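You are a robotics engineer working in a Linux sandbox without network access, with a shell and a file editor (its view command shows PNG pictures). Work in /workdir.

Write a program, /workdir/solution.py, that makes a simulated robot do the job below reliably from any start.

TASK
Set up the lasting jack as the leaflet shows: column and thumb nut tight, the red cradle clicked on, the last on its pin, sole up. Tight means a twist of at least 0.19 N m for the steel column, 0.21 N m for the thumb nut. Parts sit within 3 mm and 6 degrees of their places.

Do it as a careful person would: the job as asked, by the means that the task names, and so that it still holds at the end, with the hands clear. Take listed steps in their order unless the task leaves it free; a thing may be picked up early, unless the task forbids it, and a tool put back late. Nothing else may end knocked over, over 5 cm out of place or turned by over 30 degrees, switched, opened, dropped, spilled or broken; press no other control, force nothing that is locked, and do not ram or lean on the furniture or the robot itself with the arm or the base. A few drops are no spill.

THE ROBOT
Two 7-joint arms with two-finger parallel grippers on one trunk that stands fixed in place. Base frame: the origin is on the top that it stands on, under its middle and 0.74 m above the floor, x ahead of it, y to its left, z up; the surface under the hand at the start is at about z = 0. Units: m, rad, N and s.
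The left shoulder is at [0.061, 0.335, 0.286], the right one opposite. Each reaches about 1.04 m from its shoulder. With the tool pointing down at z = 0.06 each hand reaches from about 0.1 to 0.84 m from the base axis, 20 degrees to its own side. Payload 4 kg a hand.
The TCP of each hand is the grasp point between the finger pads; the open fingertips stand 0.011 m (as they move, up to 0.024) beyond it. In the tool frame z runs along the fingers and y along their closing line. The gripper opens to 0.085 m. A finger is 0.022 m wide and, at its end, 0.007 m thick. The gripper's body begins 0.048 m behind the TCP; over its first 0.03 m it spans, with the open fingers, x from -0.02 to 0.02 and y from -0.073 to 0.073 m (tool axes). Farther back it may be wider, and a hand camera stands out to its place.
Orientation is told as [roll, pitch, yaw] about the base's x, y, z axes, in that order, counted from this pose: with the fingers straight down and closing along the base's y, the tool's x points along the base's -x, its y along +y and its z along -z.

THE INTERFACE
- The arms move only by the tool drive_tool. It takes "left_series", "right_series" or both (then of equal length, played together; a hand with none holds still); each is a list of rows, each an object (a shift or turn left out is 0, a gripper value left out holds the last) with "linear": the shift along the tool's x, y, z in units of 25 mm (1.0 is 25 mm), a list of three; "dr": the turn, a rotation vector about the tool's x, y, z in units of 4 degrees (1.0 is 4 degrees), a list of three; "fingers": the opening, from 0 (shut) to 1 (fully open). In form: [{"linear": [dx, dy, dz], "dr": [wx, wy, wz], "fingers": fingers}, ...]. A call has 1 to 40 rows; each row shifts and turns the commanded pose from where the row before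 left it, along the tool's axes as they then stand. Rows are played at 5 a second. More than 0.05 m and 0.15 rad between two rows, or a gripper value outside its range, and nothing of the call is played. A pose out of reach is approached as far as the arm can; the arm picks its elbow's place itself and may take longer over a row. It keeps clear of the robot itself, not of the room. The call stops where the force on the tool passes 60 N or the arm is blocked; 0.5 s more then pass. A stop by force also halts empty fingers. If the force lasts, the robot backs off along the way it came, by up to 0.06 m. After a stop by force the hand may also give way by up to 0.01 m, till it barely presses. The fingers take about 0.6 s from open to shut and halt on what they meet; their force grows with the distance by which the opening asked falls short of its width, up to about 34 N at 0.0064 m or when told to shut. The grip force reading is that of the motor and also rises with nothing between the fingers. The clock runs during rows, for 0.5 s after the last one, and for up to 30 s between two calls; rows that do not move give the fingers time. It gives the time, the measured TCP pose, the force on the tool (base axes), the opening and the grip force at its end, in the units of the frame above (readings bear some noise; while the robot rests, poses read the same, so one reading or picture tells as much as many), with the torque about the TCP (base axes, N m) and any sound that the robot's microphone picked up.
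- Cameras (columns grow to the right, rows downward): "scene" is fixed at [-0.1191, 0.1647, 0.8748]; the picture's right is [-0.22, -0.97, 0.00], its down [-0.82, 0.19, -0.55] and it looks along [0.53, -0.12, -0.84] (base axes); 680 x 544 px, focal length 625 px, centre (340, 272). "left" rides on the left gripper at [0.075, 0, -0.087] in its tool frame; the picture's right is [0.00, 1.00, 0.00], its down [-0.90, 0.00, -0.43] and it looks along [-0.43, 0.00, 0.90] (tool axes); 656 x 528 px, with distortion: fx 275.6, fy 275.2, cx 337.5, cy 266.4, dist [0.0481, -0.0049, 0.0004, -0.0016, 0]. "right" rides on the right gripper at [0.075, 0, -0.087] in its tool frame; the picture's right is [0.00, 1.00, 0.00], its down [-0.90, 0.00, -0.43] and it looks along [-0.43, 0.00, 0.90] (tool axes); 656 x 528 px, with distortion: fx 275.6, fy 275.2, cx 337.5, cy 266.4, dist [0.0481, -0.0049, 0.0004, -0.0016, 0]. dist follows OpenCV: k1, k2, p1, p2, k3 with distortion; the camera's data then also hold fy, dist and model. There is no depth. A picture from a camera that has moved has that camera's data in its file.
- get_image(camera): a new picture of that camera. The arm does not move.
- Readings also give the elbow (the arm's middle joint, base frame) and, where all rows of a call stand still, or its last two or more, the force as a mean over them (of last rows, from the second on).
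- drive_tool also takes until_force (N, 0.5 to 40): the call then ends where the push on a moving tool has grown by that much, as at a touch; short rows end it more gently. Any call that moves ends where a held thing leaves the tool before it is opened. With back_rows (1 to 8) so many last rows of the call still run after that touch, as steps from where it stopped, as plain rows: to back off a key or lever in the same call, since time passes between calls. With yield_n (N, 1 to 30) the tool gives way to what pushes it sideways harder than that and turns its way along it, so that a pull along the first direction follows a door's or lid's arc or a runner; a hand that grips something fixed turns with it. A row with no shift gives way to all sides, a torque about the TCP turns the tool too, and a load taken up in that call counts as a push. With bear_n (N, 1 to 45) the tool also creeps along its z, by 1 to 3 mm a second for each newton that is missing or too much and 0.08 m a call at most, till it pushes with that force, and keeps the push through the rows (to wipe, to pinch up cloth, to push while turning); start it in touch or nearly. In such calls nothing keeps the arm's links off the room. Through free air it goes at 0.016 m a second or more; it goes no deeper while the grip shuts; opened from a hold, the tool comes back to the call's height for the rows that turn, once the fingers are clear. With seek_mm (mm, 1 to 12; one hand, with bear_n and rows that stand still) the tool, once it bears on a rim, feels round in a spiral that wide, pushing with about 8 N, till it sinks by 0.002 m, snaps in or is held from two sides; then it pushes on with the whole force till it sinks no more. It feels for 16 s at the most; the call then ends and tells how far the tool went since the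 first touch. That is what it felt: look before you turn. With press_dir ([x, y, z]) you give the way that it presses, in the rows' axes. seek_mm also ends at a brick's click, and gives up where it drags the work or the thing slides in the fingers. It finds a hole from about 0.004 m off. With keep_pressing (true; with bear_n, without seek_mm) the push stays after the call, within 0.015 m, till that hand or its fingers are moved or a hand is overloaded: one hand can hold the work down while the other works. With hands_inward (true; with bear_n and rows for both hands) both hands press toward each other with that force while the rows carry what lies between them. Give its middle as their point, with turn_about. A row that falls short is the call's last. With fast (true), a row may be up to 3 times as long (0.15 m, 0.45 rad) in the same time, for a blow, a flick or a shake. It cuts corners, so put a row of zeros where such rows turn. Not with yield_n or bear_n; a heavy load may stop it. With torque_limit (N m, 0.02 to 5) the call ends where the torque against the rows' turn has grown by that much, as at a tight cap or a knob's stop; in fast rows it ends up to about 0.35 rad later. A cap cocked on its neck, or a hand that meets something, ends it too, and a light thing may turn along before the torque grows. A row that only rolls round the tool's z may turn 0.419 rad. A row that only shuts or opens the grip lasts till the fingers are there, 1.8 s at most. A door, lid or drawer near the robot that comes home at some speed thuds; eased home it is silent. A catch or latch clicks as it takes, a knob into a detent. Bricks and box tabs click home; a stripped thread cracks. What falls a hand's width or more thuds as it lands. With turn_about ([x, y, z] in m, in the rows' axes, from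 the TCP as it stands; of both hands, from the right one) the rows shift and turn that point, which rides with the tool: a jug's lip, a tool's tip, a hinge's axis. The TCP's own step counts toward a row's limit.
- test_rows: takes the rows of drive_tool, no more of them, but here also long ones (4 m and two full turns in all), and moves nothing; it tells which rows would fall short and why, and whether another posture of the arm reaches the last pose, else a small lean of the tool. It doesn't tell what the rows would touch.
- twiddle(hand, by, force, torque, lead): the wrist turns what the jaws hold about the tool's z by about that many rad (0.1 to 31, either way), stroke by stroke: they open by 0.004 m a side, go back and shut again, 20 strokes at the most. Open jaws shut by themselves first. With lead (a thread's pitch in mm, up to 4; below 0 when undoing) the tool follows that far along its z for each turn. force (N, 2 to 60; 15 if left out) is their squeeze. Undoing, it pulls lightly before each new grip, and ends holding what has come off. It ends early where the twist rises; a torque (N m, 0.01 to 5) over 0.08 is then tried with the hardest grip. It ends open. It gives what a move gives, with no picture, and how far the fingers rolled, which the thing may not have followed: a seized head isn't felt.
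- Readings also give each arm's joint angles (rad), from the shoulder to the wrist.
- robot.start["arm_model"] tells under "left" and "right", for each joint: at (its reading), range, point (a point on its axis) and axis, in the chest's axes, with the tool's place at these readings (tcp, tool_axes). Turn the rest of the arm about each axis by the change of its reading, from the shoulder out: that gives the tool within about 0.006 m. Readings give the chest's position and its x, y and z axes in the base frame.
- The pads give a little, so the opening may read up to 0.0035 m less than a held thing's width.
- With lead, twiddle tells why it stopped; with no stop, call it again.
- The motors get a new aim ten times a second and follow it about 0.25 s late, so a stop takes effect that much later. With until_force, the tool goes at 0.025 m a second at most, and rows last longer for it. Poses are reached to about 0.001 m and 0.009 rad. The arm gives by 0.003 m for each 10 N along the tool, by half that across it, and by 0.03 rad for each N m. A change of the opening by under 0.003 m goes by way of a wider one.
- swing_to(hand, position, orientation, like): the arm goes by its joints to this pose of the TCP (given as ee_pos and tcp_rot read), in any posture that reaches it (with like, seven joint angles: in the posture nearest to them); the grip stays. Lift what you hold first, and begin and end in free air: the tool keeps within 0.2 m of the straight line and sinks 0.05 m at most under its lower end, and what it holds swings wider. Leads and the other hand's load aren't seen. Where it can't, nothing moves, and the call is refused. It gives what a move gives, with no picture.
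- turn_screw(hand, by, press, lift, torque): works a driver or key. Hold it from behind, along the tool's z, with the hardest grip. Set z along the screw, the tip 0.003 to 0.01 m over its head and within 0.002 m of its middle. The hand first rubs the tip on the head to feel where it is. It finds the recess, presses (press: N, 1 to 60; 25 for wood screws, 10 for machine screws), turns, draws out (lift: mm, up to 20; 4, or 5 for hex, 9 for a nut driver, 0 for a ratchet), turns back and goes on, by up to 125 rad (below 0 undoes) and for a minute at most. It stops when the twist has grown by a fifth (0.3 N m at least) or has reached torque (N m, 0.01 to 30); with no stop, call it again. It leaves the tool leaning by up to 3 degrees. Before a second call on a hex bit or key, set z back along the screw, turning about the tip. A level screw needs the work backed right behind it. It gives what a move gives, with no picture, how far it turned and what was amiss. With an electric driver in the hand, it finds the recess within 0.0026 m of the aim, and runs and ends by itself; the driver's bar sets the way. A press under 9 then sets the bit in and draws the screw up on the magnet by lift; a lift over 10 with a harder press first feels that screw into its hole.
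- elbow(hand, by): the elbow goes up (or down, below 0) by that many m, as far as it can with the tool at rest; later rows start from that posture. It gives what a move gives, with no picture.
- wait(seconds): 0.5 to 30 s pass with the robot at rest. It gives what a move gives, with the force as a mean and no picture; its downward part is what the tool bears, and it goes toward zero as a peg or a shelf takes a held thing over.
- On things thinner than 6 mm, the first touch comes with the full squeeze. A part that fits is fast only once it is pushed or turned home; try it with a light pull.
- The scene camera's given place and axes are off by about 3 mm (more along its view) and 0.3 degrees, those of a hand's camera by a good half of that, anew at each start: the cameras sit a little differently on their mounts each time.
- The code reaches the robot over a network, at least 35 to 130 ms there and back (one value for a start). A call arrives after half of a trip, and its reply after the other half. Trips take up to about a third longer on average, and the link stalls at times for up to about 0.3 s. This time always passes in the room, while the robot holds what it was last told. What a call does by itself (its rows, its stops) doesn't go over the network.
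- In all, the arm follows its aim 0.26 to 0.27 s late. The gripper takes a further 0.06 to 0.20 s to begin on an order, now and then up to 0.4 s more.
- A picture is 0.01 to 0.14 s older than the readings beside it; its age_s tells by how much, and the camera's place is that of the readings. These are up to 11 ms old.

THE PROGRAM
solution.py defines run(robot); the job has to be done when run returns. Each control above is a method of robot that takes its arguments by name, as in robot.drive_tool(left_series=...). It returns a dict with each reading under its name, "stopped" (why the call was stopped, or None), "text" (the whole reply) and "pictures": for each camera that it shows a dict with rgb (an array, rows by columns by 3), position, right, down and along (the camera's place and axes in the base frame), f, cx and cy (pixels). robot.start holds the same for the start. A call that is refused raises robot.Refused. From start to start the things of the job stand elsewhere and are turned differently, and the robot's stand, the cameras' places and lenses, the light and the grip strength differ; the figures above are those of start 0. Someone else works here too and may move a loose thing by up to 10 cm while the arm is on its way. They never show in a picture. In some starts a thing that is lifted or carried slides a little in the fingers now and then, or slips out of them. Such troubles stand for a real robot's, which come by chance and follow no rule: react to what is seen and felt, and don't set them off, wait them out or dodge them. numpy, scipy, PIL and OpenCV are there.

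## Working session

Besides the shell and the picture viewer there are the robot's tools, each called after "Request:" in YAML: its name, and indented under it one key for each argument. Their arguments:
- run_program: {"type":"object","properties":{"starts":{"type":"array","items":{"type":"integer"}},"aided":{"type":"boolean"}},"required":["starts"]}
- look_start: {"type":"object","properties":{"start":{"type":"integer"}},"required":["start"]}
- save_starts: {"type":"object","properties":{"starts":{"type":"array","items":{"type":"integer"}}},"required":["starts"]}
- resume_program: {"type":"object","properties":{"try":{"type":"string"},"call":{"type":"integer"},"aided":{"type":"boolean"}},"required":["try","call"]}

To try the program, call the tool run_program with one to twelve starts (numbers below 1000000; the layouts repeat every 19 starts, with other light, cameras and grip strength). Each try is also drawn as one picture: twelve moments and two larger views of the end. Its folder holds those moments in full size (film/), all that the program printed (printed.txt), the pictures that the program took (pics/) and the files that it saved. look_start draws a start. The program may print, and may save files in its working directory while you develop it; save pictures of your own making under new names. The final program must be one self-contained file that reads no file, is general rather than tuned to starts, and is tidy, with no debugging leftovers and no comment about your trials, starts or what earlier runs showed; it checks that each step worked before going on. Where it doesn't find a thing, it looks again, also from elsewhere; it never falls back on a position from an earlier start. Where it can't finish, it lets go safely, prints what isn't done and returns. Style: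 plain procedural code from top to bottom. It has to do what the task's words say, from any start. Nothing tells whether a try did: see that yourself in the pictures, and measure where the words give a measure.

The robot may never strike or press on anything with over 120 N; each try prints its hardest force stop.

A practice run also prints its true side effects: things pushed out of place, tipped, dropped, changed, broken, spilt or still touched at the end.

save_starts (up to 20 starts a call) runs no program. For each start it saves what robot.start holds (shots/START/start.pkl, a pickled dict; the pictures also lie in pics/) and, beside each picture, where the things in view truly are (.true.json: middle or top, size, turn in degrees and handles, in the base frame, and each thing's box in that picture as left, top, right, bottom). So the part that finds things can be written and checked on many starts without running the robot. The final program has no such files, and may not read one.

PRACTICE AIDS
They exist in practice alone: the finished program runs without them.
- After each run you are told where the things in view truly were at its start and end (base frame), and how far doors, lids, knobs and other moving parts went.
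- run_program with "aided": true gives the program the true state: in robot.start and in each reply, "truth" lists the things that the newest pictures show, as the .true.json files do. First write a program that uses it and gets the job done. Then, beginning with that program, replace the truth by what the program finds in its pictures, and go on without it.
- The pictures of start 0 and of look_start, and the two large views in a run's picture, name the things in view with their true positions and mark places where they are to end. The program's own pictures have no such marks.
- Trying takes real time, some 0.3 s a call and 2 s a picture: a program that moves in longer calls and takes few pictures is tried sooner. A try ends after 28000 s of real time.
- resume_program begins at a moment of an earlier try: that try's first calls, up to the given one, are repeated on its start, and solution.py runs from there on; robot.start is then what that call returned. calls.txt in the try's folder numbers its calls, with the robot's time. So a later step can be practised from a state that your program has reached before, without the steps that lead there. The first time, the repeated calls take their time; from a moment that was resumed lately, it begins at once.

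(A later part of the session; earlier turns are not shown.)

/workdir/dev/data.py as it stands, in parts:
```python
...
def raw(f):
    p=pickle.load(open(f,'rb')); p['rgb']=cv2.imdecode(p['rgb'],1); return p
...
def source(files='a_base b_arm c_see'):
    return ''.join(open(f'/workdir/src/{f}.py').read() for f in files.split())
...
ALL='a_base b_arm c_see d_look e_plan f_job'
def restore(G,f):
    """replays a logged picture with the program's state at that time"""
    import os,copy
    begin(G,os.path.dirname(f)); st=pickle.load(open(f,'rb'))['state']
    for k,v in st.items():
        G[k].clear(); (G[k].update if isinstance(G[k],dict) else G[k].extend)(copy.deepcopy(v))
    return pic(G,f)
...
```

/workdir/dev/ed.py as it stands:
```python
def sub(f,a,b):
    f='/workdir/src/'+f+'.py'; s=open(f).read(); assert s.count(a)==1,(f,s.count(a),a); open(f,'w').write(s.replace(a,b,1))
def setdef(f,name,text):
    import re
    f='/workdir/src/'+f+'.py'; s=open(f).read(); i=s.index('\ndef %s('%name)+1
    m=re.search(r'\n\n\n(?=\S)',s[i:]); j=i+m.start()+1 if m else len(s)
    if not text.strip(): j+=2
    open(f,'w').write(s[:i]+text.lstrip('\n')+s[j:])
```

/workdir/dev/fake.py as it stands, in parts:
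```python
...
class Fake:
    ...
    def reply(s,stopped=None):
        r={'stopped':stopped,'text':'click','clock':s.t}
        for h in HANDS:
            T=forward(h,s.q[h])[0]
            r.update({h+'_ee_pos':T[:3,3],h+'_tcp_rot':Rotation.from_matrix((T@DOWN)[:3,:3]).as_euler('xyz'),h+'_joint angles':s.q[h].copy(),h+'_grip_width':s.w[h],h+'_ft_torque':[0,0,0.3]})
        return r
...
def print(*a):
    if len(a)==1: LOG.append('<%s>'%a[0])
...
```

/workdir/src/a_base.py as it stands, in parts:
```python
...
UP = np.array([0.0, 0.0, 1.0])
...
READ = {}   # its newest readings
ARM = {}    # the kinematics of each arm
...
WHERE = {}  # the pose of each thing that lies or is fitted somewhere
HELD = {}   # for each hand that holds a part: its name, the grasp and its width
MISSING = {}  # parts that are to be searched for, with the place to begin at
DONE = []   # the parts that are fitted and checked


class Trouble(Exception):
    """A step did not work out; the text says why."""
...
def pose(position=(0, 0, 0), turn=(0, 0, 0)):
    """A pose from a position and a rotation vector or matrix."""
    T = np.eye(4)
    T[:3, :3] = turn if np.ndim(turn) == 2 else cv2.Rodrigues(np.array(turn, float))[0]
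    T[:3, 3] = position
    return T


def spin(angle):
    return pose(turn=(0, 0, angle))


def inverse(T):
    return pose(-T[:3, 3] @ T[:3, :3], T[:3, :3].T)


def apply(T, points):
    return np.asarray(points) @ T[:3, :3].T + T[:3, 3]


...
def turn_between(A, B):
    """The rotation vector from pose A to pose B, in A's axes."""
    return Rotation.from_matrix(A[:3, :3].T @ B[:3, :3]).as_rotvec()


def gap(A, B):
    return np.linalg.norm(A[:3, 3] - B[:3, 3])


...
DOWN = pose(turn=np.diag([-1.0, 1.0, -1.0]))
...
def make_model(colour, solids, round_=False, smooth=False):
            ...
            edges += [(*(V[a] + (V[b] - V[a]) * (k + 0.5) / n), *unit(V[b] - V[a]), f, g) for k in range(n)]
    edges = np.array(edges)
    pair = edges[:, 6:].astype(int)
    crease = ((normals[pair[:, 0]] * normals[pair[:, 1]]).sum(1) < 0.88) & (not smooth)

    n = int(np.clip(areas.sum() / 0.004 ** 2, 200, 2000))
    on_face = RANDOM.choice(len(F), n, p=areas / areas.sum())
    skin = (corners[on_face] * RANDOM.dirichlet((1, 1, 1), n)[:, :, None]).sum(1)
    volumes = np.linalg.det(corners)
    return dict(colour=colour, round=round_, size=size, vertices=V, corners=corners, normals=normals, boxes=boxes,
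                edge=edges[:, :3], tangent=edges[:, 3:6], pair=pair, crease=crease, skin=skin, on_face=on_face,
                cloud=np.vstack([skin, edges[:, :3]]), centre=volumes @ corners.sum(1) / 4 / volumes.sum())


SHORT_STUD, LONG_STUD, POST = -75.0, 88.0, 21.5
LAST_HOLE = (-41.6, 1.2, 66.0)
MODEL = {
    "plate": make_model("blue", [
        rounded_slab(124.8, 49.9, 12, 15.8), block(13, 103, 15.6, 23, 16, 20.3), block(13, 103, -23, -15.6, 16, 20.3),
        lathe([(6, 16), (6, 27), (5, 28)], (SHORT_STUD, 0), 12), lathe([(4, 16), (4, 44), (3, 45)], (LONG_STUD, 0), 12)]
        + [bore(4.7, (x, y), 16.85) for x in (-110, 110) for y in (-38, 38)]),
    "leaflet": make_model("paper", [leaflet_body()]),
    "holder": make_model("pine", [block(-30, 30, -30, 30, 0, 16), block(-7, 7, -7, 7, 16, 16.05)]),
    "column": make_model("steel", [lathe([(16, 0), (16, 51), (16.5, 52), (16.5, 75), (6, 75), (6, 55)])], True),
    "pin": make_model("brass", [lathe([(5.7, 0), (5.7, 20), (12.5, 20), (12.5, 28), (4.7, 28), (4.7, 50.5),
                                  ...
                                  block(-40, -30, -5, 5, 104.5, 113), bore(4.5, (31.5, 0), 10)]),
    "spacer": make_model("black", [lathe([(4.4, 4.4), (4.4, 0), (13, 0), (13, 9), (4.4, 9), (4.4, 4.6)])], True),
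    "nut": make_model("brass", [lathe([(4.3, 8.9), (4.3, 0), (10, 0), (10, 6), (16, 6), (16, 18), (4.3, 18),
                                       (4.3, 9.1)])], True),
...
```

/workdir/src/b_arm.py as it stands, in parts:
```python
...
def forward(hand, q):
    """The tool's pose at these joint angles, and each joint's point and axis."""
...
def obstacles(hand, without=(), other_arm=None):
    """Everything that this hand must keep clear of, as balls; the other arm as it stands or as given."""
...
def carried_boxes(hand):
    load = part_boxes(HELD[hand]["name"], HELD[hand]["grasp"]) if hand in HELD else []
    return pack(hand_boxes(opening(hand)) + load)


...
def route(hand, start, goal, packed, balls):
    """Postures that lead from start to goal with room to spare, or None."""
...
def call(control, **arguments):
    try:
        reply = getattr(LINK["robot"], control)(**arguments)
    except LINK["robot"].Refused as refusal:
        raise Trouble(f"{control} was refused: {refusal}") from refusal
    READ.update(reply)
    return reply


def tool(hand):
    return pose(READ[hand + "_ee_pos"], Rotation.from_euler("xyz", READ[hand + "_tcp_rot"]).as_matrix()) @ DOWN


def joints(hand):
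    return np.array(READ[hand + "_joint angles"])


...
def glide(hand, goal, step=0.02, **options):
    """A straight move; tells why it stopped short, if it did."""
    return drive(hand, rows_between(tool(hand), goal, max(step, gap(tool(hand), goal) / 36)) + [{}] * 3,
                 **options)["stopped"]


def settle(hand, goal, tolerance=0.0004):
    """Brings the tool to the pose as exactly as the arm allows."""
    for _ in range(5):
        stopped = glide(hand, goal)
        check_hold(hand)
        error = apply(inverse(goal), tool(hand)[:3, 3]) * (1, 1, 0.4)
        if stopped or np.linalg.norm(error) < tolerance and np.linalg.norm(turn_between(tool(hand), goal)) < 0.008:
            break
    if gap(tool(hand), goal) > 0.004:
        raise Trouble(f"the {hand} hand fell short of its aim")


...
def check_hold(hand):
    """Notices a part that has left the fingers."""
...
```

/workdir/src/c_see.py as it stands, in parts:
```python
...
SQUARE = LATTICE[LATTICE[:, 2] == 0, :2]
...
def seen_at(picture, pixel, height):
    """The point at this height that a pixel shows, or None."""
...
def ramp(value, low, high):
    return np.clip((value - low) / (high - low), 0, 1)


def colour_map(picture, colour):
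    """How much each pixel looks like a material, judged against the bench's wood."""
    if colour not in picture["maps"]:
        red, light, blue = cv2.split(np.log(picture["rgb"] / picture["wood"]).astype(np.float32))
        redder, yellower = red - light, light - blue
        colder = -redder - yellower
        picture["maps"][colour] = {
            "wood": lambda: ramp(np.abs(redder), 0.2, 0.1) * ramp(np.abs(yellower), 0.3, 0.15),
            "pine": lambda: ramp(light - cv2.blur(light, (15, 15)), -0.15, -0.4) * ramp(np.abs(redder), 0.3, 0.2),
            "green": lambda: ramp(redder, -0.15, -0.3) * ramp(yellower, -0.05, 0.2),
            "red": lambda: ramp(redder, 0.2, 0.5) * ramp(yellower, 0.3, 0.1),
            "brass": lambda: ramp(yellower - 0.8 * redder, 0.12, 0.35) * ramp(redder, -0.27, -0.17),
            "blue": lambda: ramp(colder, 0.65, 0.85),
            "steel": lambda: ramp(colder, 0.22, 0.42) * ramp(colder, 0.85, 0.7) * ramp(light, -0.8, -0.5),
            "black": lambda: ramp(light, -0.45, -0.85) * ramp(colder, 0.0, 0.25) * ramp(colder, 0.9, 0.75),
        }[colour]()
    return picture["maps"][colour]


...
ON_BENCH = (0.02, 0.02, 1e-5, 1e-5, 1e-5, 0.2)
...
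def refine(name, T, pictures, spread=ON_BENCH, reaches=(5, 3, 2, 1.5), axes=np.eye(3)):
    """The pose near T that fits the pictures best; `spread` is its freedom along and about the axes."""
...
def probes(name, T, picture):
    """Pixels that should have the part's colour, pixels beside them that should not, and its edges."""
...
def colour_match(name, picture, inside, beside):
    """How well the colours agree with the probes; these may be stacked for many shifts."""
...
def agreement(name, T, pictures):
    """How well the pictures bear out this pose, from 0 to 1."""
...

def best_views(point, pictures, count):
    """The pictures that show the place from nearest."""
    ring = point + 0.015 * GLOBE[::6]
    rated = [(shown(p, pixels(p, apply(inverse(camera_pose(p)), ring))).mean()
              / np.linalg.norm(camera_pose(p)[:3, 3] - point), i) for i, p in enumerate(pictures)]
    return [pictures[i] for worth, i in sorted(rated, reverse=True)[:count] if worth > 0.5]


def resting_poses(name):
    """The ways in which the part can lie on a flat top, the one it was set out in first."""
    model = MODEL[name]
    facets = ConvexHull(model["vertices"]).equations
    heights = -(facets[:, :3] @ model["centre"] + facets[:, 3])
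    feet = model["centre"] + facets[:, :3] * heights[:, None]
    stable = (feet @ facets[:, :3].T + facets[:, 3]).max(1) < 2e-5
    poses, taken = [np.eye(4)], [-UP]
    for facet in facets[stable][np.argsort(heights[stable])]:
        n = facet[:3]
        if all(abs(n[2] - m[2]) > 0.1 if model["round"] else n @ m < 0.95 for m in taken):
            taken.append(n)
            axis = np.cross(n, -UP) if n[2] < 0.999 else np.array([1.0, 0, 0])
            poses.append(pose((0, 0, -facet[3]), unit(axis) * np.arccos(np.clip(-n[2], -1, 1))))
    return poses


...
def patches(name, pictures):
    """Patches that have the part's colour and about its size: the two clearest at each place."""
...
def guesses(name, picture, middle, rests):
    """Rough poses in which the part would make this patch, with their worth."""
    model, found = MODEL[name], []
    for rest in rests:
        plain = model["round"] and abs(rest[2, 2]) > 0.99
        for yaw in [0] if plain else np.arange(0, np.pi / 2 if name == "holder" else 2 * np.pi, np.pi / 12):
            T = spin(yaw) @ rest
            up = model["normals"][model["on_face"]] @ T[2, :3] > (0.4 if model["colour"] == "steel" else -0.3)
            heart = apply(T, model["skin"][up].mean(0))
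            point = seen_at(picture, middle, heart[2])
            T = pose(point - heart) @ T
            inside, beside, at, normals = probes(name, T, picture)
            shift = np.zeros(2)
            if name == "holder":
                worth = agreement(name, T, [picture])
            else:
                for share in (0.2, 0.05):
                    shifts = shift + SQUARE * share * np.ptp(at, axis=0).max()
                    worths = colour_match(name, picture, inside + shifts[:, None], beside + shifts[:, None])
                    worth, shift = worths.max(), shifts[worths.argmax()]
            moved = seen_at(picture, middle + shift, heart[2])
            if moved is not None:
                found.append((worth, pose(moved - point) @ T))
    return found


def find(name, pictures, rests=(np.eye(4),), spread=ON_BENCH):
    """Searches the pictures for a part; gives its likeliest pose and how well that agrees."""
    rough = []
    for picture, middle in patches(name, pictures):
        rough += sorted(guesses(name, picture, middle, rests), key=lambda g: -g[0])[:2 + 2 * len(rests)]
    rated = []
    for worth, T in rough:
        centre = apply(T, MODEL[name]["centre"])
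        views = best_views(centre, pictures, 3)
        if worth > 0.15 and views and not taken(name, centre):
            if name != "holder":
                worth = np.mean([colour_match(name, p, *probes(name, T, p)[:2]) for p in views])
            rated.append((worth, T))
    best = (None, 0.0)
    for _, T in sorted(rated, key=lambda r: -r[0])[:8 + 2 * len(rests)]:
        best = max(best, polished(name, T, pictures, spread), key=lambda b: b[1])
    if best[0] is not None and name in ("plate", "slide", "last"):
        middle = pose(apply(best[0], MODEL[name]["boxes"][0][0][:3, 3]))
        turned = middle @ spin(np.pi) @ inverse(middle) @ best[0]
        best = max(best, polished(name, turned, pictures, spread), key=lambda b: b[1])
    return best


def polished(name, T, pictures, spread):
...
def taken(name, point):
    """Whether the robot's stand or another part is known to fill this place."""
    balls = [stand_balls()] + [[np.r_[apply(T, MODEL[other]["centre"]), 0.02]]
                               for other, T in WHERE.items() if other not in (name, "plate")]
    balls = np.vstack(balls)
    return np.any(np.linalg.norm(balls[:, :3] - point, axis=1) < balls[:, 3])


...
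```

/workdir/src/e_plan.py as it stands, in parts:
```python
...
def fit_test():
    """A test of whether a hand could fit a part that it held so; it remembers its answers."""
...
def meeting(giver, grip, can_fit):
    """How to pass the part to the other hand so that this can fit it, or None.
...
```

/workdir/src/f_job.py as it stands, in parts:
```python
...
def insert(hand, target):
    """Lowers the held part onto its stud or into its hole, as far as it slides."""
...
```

```bash
cd /workdir; cat > /tmp/p3.py <<'E'
import sys; sys.path.insert(0,'/workdir/dev')
from data import *
exec(source(ALL)); G=globals(); np.set_printoptions(precision=2,suppress=True,linewidth=200)
p=restore(G,'/workdir/runs/014_start6/v049.pkl'); print(ARM['left']['range'].T)
f=meeting('left',HELD['left'],fit_test()); print(f[0],f[1]); st=route('left',joints('left'),f[0],carried_boxes('left'),obstacles('left'))
print(joints('left'))
for q in st: print(q,forward('left',q)[0][:3,3])
for s in np.linspace(0,1,7): q=st[0]*(1-s)+st[1]*s; print('  ',q,forward('left',q)[0][:3,3])
for k in (50,52,54): r=raw('/workdir/runs/014_start6/v%03d.pkl'%k)['read']; print(r['left_joint angles'],r['right_joint angles'])
E
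python /tmp/p3.py
```

```text
[[-3.05 -2.2  -3.05  0.03 -3.05 -2.04 -3.05]
 [ 3.05  2.2   3.05  2.53  3.05  2.04  3.05]]
[ 0.07  0.94  0.01  2.26 -1.63  1.58 -2.97] [-0.28  1.04  0.01  2.19 -1.29  1.55 -2.96]
[-0.53  0.55 -0.02  2.08  0.01  0.52  1.44]
[-0.54  0.15 -0.02  1.52  0.    1.48  1.45] [0.38 0.51 0.36]
[ 0.07  0.94  0.01  2.26 -1.63  1.58 -2.97] [ 0.38 -0.    0.22]
[ 0.07  0.94  0.01  2.26 -1.63  1.58 -2.97] [ 0.38 -0.    0.22]
   [-0.54  0.15 -0.02  1.52  0.    1.48  1.45] [0.38 0.51 0.36]
   [-0.44  0.28 -0.02  1.65 -0.27  1.49  0.71] [0.4  0.39 0.29]
   [-0.34  0.41 -0.01  1.77 -0.54  1.51 -0.02] [0.39 0.27 0.26]
   [-0.23  0.54 -0.01  1.89 -0.82  1.53 -0.76] [0.37 0.17 0.26]
   [-0.13  0.68 -0.    2.02 -1.09  1.55 -1.5 ] [0.37 0.09 0.26]
   [-0.03  0.81  0.    2.14 -1.36  1.56 -2.24] [0.37 0.04 0.25]
   [ 0.07  0.94  0.01  2.26 -1.63  1.58 -2.97] [ 0.38 -0.    0.22]
[0.953, 0.805, -0.005, 1.484, 0.009, 0.815, -0.984] [-0.002, -0.3, -0.005, 1.3, 0.007, 1.101, -0.005]
[0.949, 0.829, -0.009, 1.429, 0.009, 0.881, -0.967] [-0.002, -0.3, -0.005, 1.3, 0.007, 1.101, -0.005]
[0.058, 0.958, -0.01, 2.243, -1.618, 1.581, -2.985] [-0.269, 1.054, 0.016, 2.164, -1.279, 1.576, -2.965]
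```

```bash
cd /workdir; cp -r src /tmp/src_v1; python - <<'E'
import sys; sys.path.insert(0,'dev')
from ed import *
# ---- base
sub('a_base','''DONE = []   # the parts that are fitted and checked
''','''DONE = []   # the parts that are fitted and checked
HEARD = []  # the sounds picked up while working on the present part
SETBACKS = []  # what went wrong with the present part
''')
sub('a_base','''    volumes = np.linalg.det(corners)
''','''    cloud = np.vstack([edges[:, :3], skin])
    cloud = cloud[np.unique(np.round(cloud / 0.003), axis=0, return_index=True)[1]]
    volumes = np.linalg.det(corners)
''')
sub('a_base','''cloud=np.vstack([skin, edges[:, :3]]),''','''cloud=cloud,''')
sub('a_base','''(16.5, 52), (16.5, 75)''','''(16.3, 52), (16.3, 75)''')
sub('a_base','''(10, 6), (16, 6), (16, 18), (4.3, 18),''','''(10, 6), (15.7, 6), (15.7, 18), (4.3, 18),''')
sub('a_base','''(13, 0), (13, 9)''','''(12.9, 0), (12.9, 9)''')
# ---- arm
sub('b_arm','''    READ.update(reply)
    return reply
''','''    READ.update(reply)
    HEARD.extend(reply["heard"].split(", ") if reply.get("heard") else [])
    return reply
''')
setdef('b_arm','settle','''
def settle(hand, goal, tolerance=0.0004):
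    """Brings the tool to the pose as exactly as the arm allows; tells whether nothing was in its way."""
    for _ in range(5):
        stopped = glide(hand, goal, until_force=6)
        check_hold(hand)
        error = apply(inverse(goal), tool(hand)[:3, 3]) * (1, 1, 0.4)
        if stopped or np.linalg.norm(error) < tolerance and np.linalg.norm(turn_between(tool(hand), goal)) < 0.008:
            break
    return gap(tool(hand), goal) < 0.003
''')
setdef('b_arm','swing','''
def swing(hand, goal, hop_size=1.0):
    """Goes to a posture along the straight line between the joint angles."""
    start = joints(hand)
    hops = int(np.ceil((np.abs(goal - start) / (0.8, 0.6, 0.8, 0.7, 1.0, 0.9, 2.6)).max() / hop_size))
    for hop in range(1, hops + 1):
        q = start + (goal - start) * hop / hops
        T = forward(hand, q)[0]
        try:
            stopped = call("swing_to", hand=hand, position=T[:3, 3].tolist(), like=q.tolist(),
                           orientation=Rotation.from_matrix((T @ DOWN)[:3, :3]).as_euler("xyz").tolist())["stopped"]
        except Trouble:
            if hop_size < 0.2:
                raise
            swing(hand, goal, hop_size / 2.5)
            return
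        check_hold(hand)
        if stopped:
            raise Trouble(f"the {hand} arm was stopped on its way: {stopped}")
''')
# ---- see
sub('c_see','''            "black": lambda: ramp(light, -0.45, -0.85) * ramp(colder, 0.0, 0.25) * ramp(colder, 0.9, 0.75),
''','''            "black": lambda: ramp(colder, 0.85, 0.72) * np.maximum(ramp(light, -0.1, -0.35) * ramp(colder, 0.15, 0.35),
                                                                   ramp(light, -0.9, -1.25) * ramp(colder, -0.35, -0.2)),
''')
sub('c_see','''    poses, taken = [np.eye(4)], [-UP]
''','''    poses, downs = [np.eye(4)], [-UP, UP] if name == "spacer" else [-UP]
''')
sub('c_see','''for m in taken):
            taken.append(n)''','''for m in downs):
            downs.append(n)''')
setdef('c_see','guesses','''
def over_plate(point, border):
    return bool(np.all(np.abs(apply(inverse(WHERE["plate"]), point)[:2]) < PLATE_HALF + border))


def guesses(name, picture, middle, rest):
    """Rough poses in which the part, resting so on the bench or on the plate, would make this patch; best first."""
    model, found = MODEL[name], []
    plain = model["round"] and abs(rest[2, 2]) > 0.99
    for yaw in [0] if plain else np.arange(0, np.pi / 2 if name == "holder" else 2 * np.pi, np.pi / 12):
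        T = spin(yaw) @ rest
        up = model["normals"][model["on_face"]] @ T[2, :3] > (0.4 if model["colour"] == "steel" else -0.3)
        heart = apply(T, model["skin"][up].mean(0))
        point = seen_at(picture, middle, heart[2] + PLATE_TOP)
        if name == "plate" or not over_plate(point, 0.003):
            point = seen_at(picture, middle, heart[2])
        T = pose((*(point - heart)[:2], point[2] - heart[2])) @ T
        shift = np.zeros(2)
        if name == "holder":
            worth = agreement(name, T, [picture])
        else:
            inside, beside, at, _ = probes(name, T, picture)
            for share in (0.2, 0.05):
                shifts = shift + SQUARE * share * np.ptp(at, axis=0).max()
                worths = colour_match(name, picture, inside + shifts[:, None], beside + shifts[:, None])
                worth, shift = worths.max(), shifts[worths.argmax()]
        moved = seen_at(picture, middle + shift, point[2])
        if moved is not None and worth > 0.15:
            found.append((worth, pose(moved - point) @ T))
    return [T for _, T in sorted(found, key=lambda f: -f[0])]
''')
sub('c_see','''T = pose((*(point - heart)[:2], point[2] - heart[2])) @ T''','''T = pose(point - heart) @ T''')
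setdef('c_see','find','''
def find(name, pictures, rests=(np.eye(4),), spread=ON_BENCH):
    """Searches the pictures for a part; gives its likeliest pose and how well that agrees."""
    def views_of(T):
        return best_views(apply(T, MODEL[name]["centre"]), pictures, 3)

    def promise(T):
        if name == "holder":
            return agreement(name, T, views_of(T))
        return np.mean([colour_match(name, p, *probes(name, T, p)[:2]) for p in views_of(T)] or [0])

    fitted, places = [], patches(name, pictures)
    for rest in rests:
        rough = [T for picture, middle in places for T in guesses(name, picture, middle, rest)[:4]
                 if not taken(name, apply(T, MODEL[name]["centre"]))]
        for T in sorted(rough, key=promise, reverse=True)[:10 if len(rests) == 1 else 4]:
            fitted.append(refine(name, T, views_of(T), ON_BENCH, (7, 5, 3, 2)))
    fitted = sorted(fitted, key=lambda T: agreement(name, T, views_of(T)), reverse=True)[:3]
    if fitted and name in ("plate", "slide", "last"):
        middle = pose(apply(fitted[0], MODEL[name]["boxes"][0][0][:3, 3]))
        fitted.append(middle @ spin(np.pi) @ inverse(middle) @ fitted[0])
    return max((best_fit(name, T, views_of(T), spread) for T in fitted), key=lambda f: f[1], default=(None, 0.0))
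''')
setdef('c_see','polished','')
sub('c_see','''def best_views(''','''def best_fit(name, T, pictures, spread=ON_BENCH, axes=np.eye(3)):
    """Refines the pose and tries jumps from there, as edges can lock onto their neighbours; gives pose and worth."""
    def fitted(start):
        result = refine(name, start, pictures, spread, (7, 5, 3, 2, 1.5), axes)
        return result, agreement(name, result, pictures)

    best = fitted(T)
    jumps = [pose(size * axes[:, k]) for k in range(3) if spread[k] > 0.003 for size in (0.007, -0.007)]
    for _ in range(3):
        if best[1] > 0.72:
            break
        other = max((fitted(jump @ best[0]) for jump in jumps), key=lambda f: f[1])
        if other[1] < best[1] + 0.03:
            break
        best = other
    return best


def best_views(''')
sub('a_base','''SHORT_STUD, LONG_STUD''','''PLATE_HALF, PLATE_TOP = np.array([0.125, 0.05]), 0.016
SHORT_STUD, LONG_STUD''')
E
grep -n "LOOSE\|polished" src/*.py
```

```text
src/c_see.py:191:LOOSE = (0.01, 0.01, 0.004, 0.08, 0.08, 0.1)
src/d_look.py:161:                free = refine(name, T, views, LOOSE)
```

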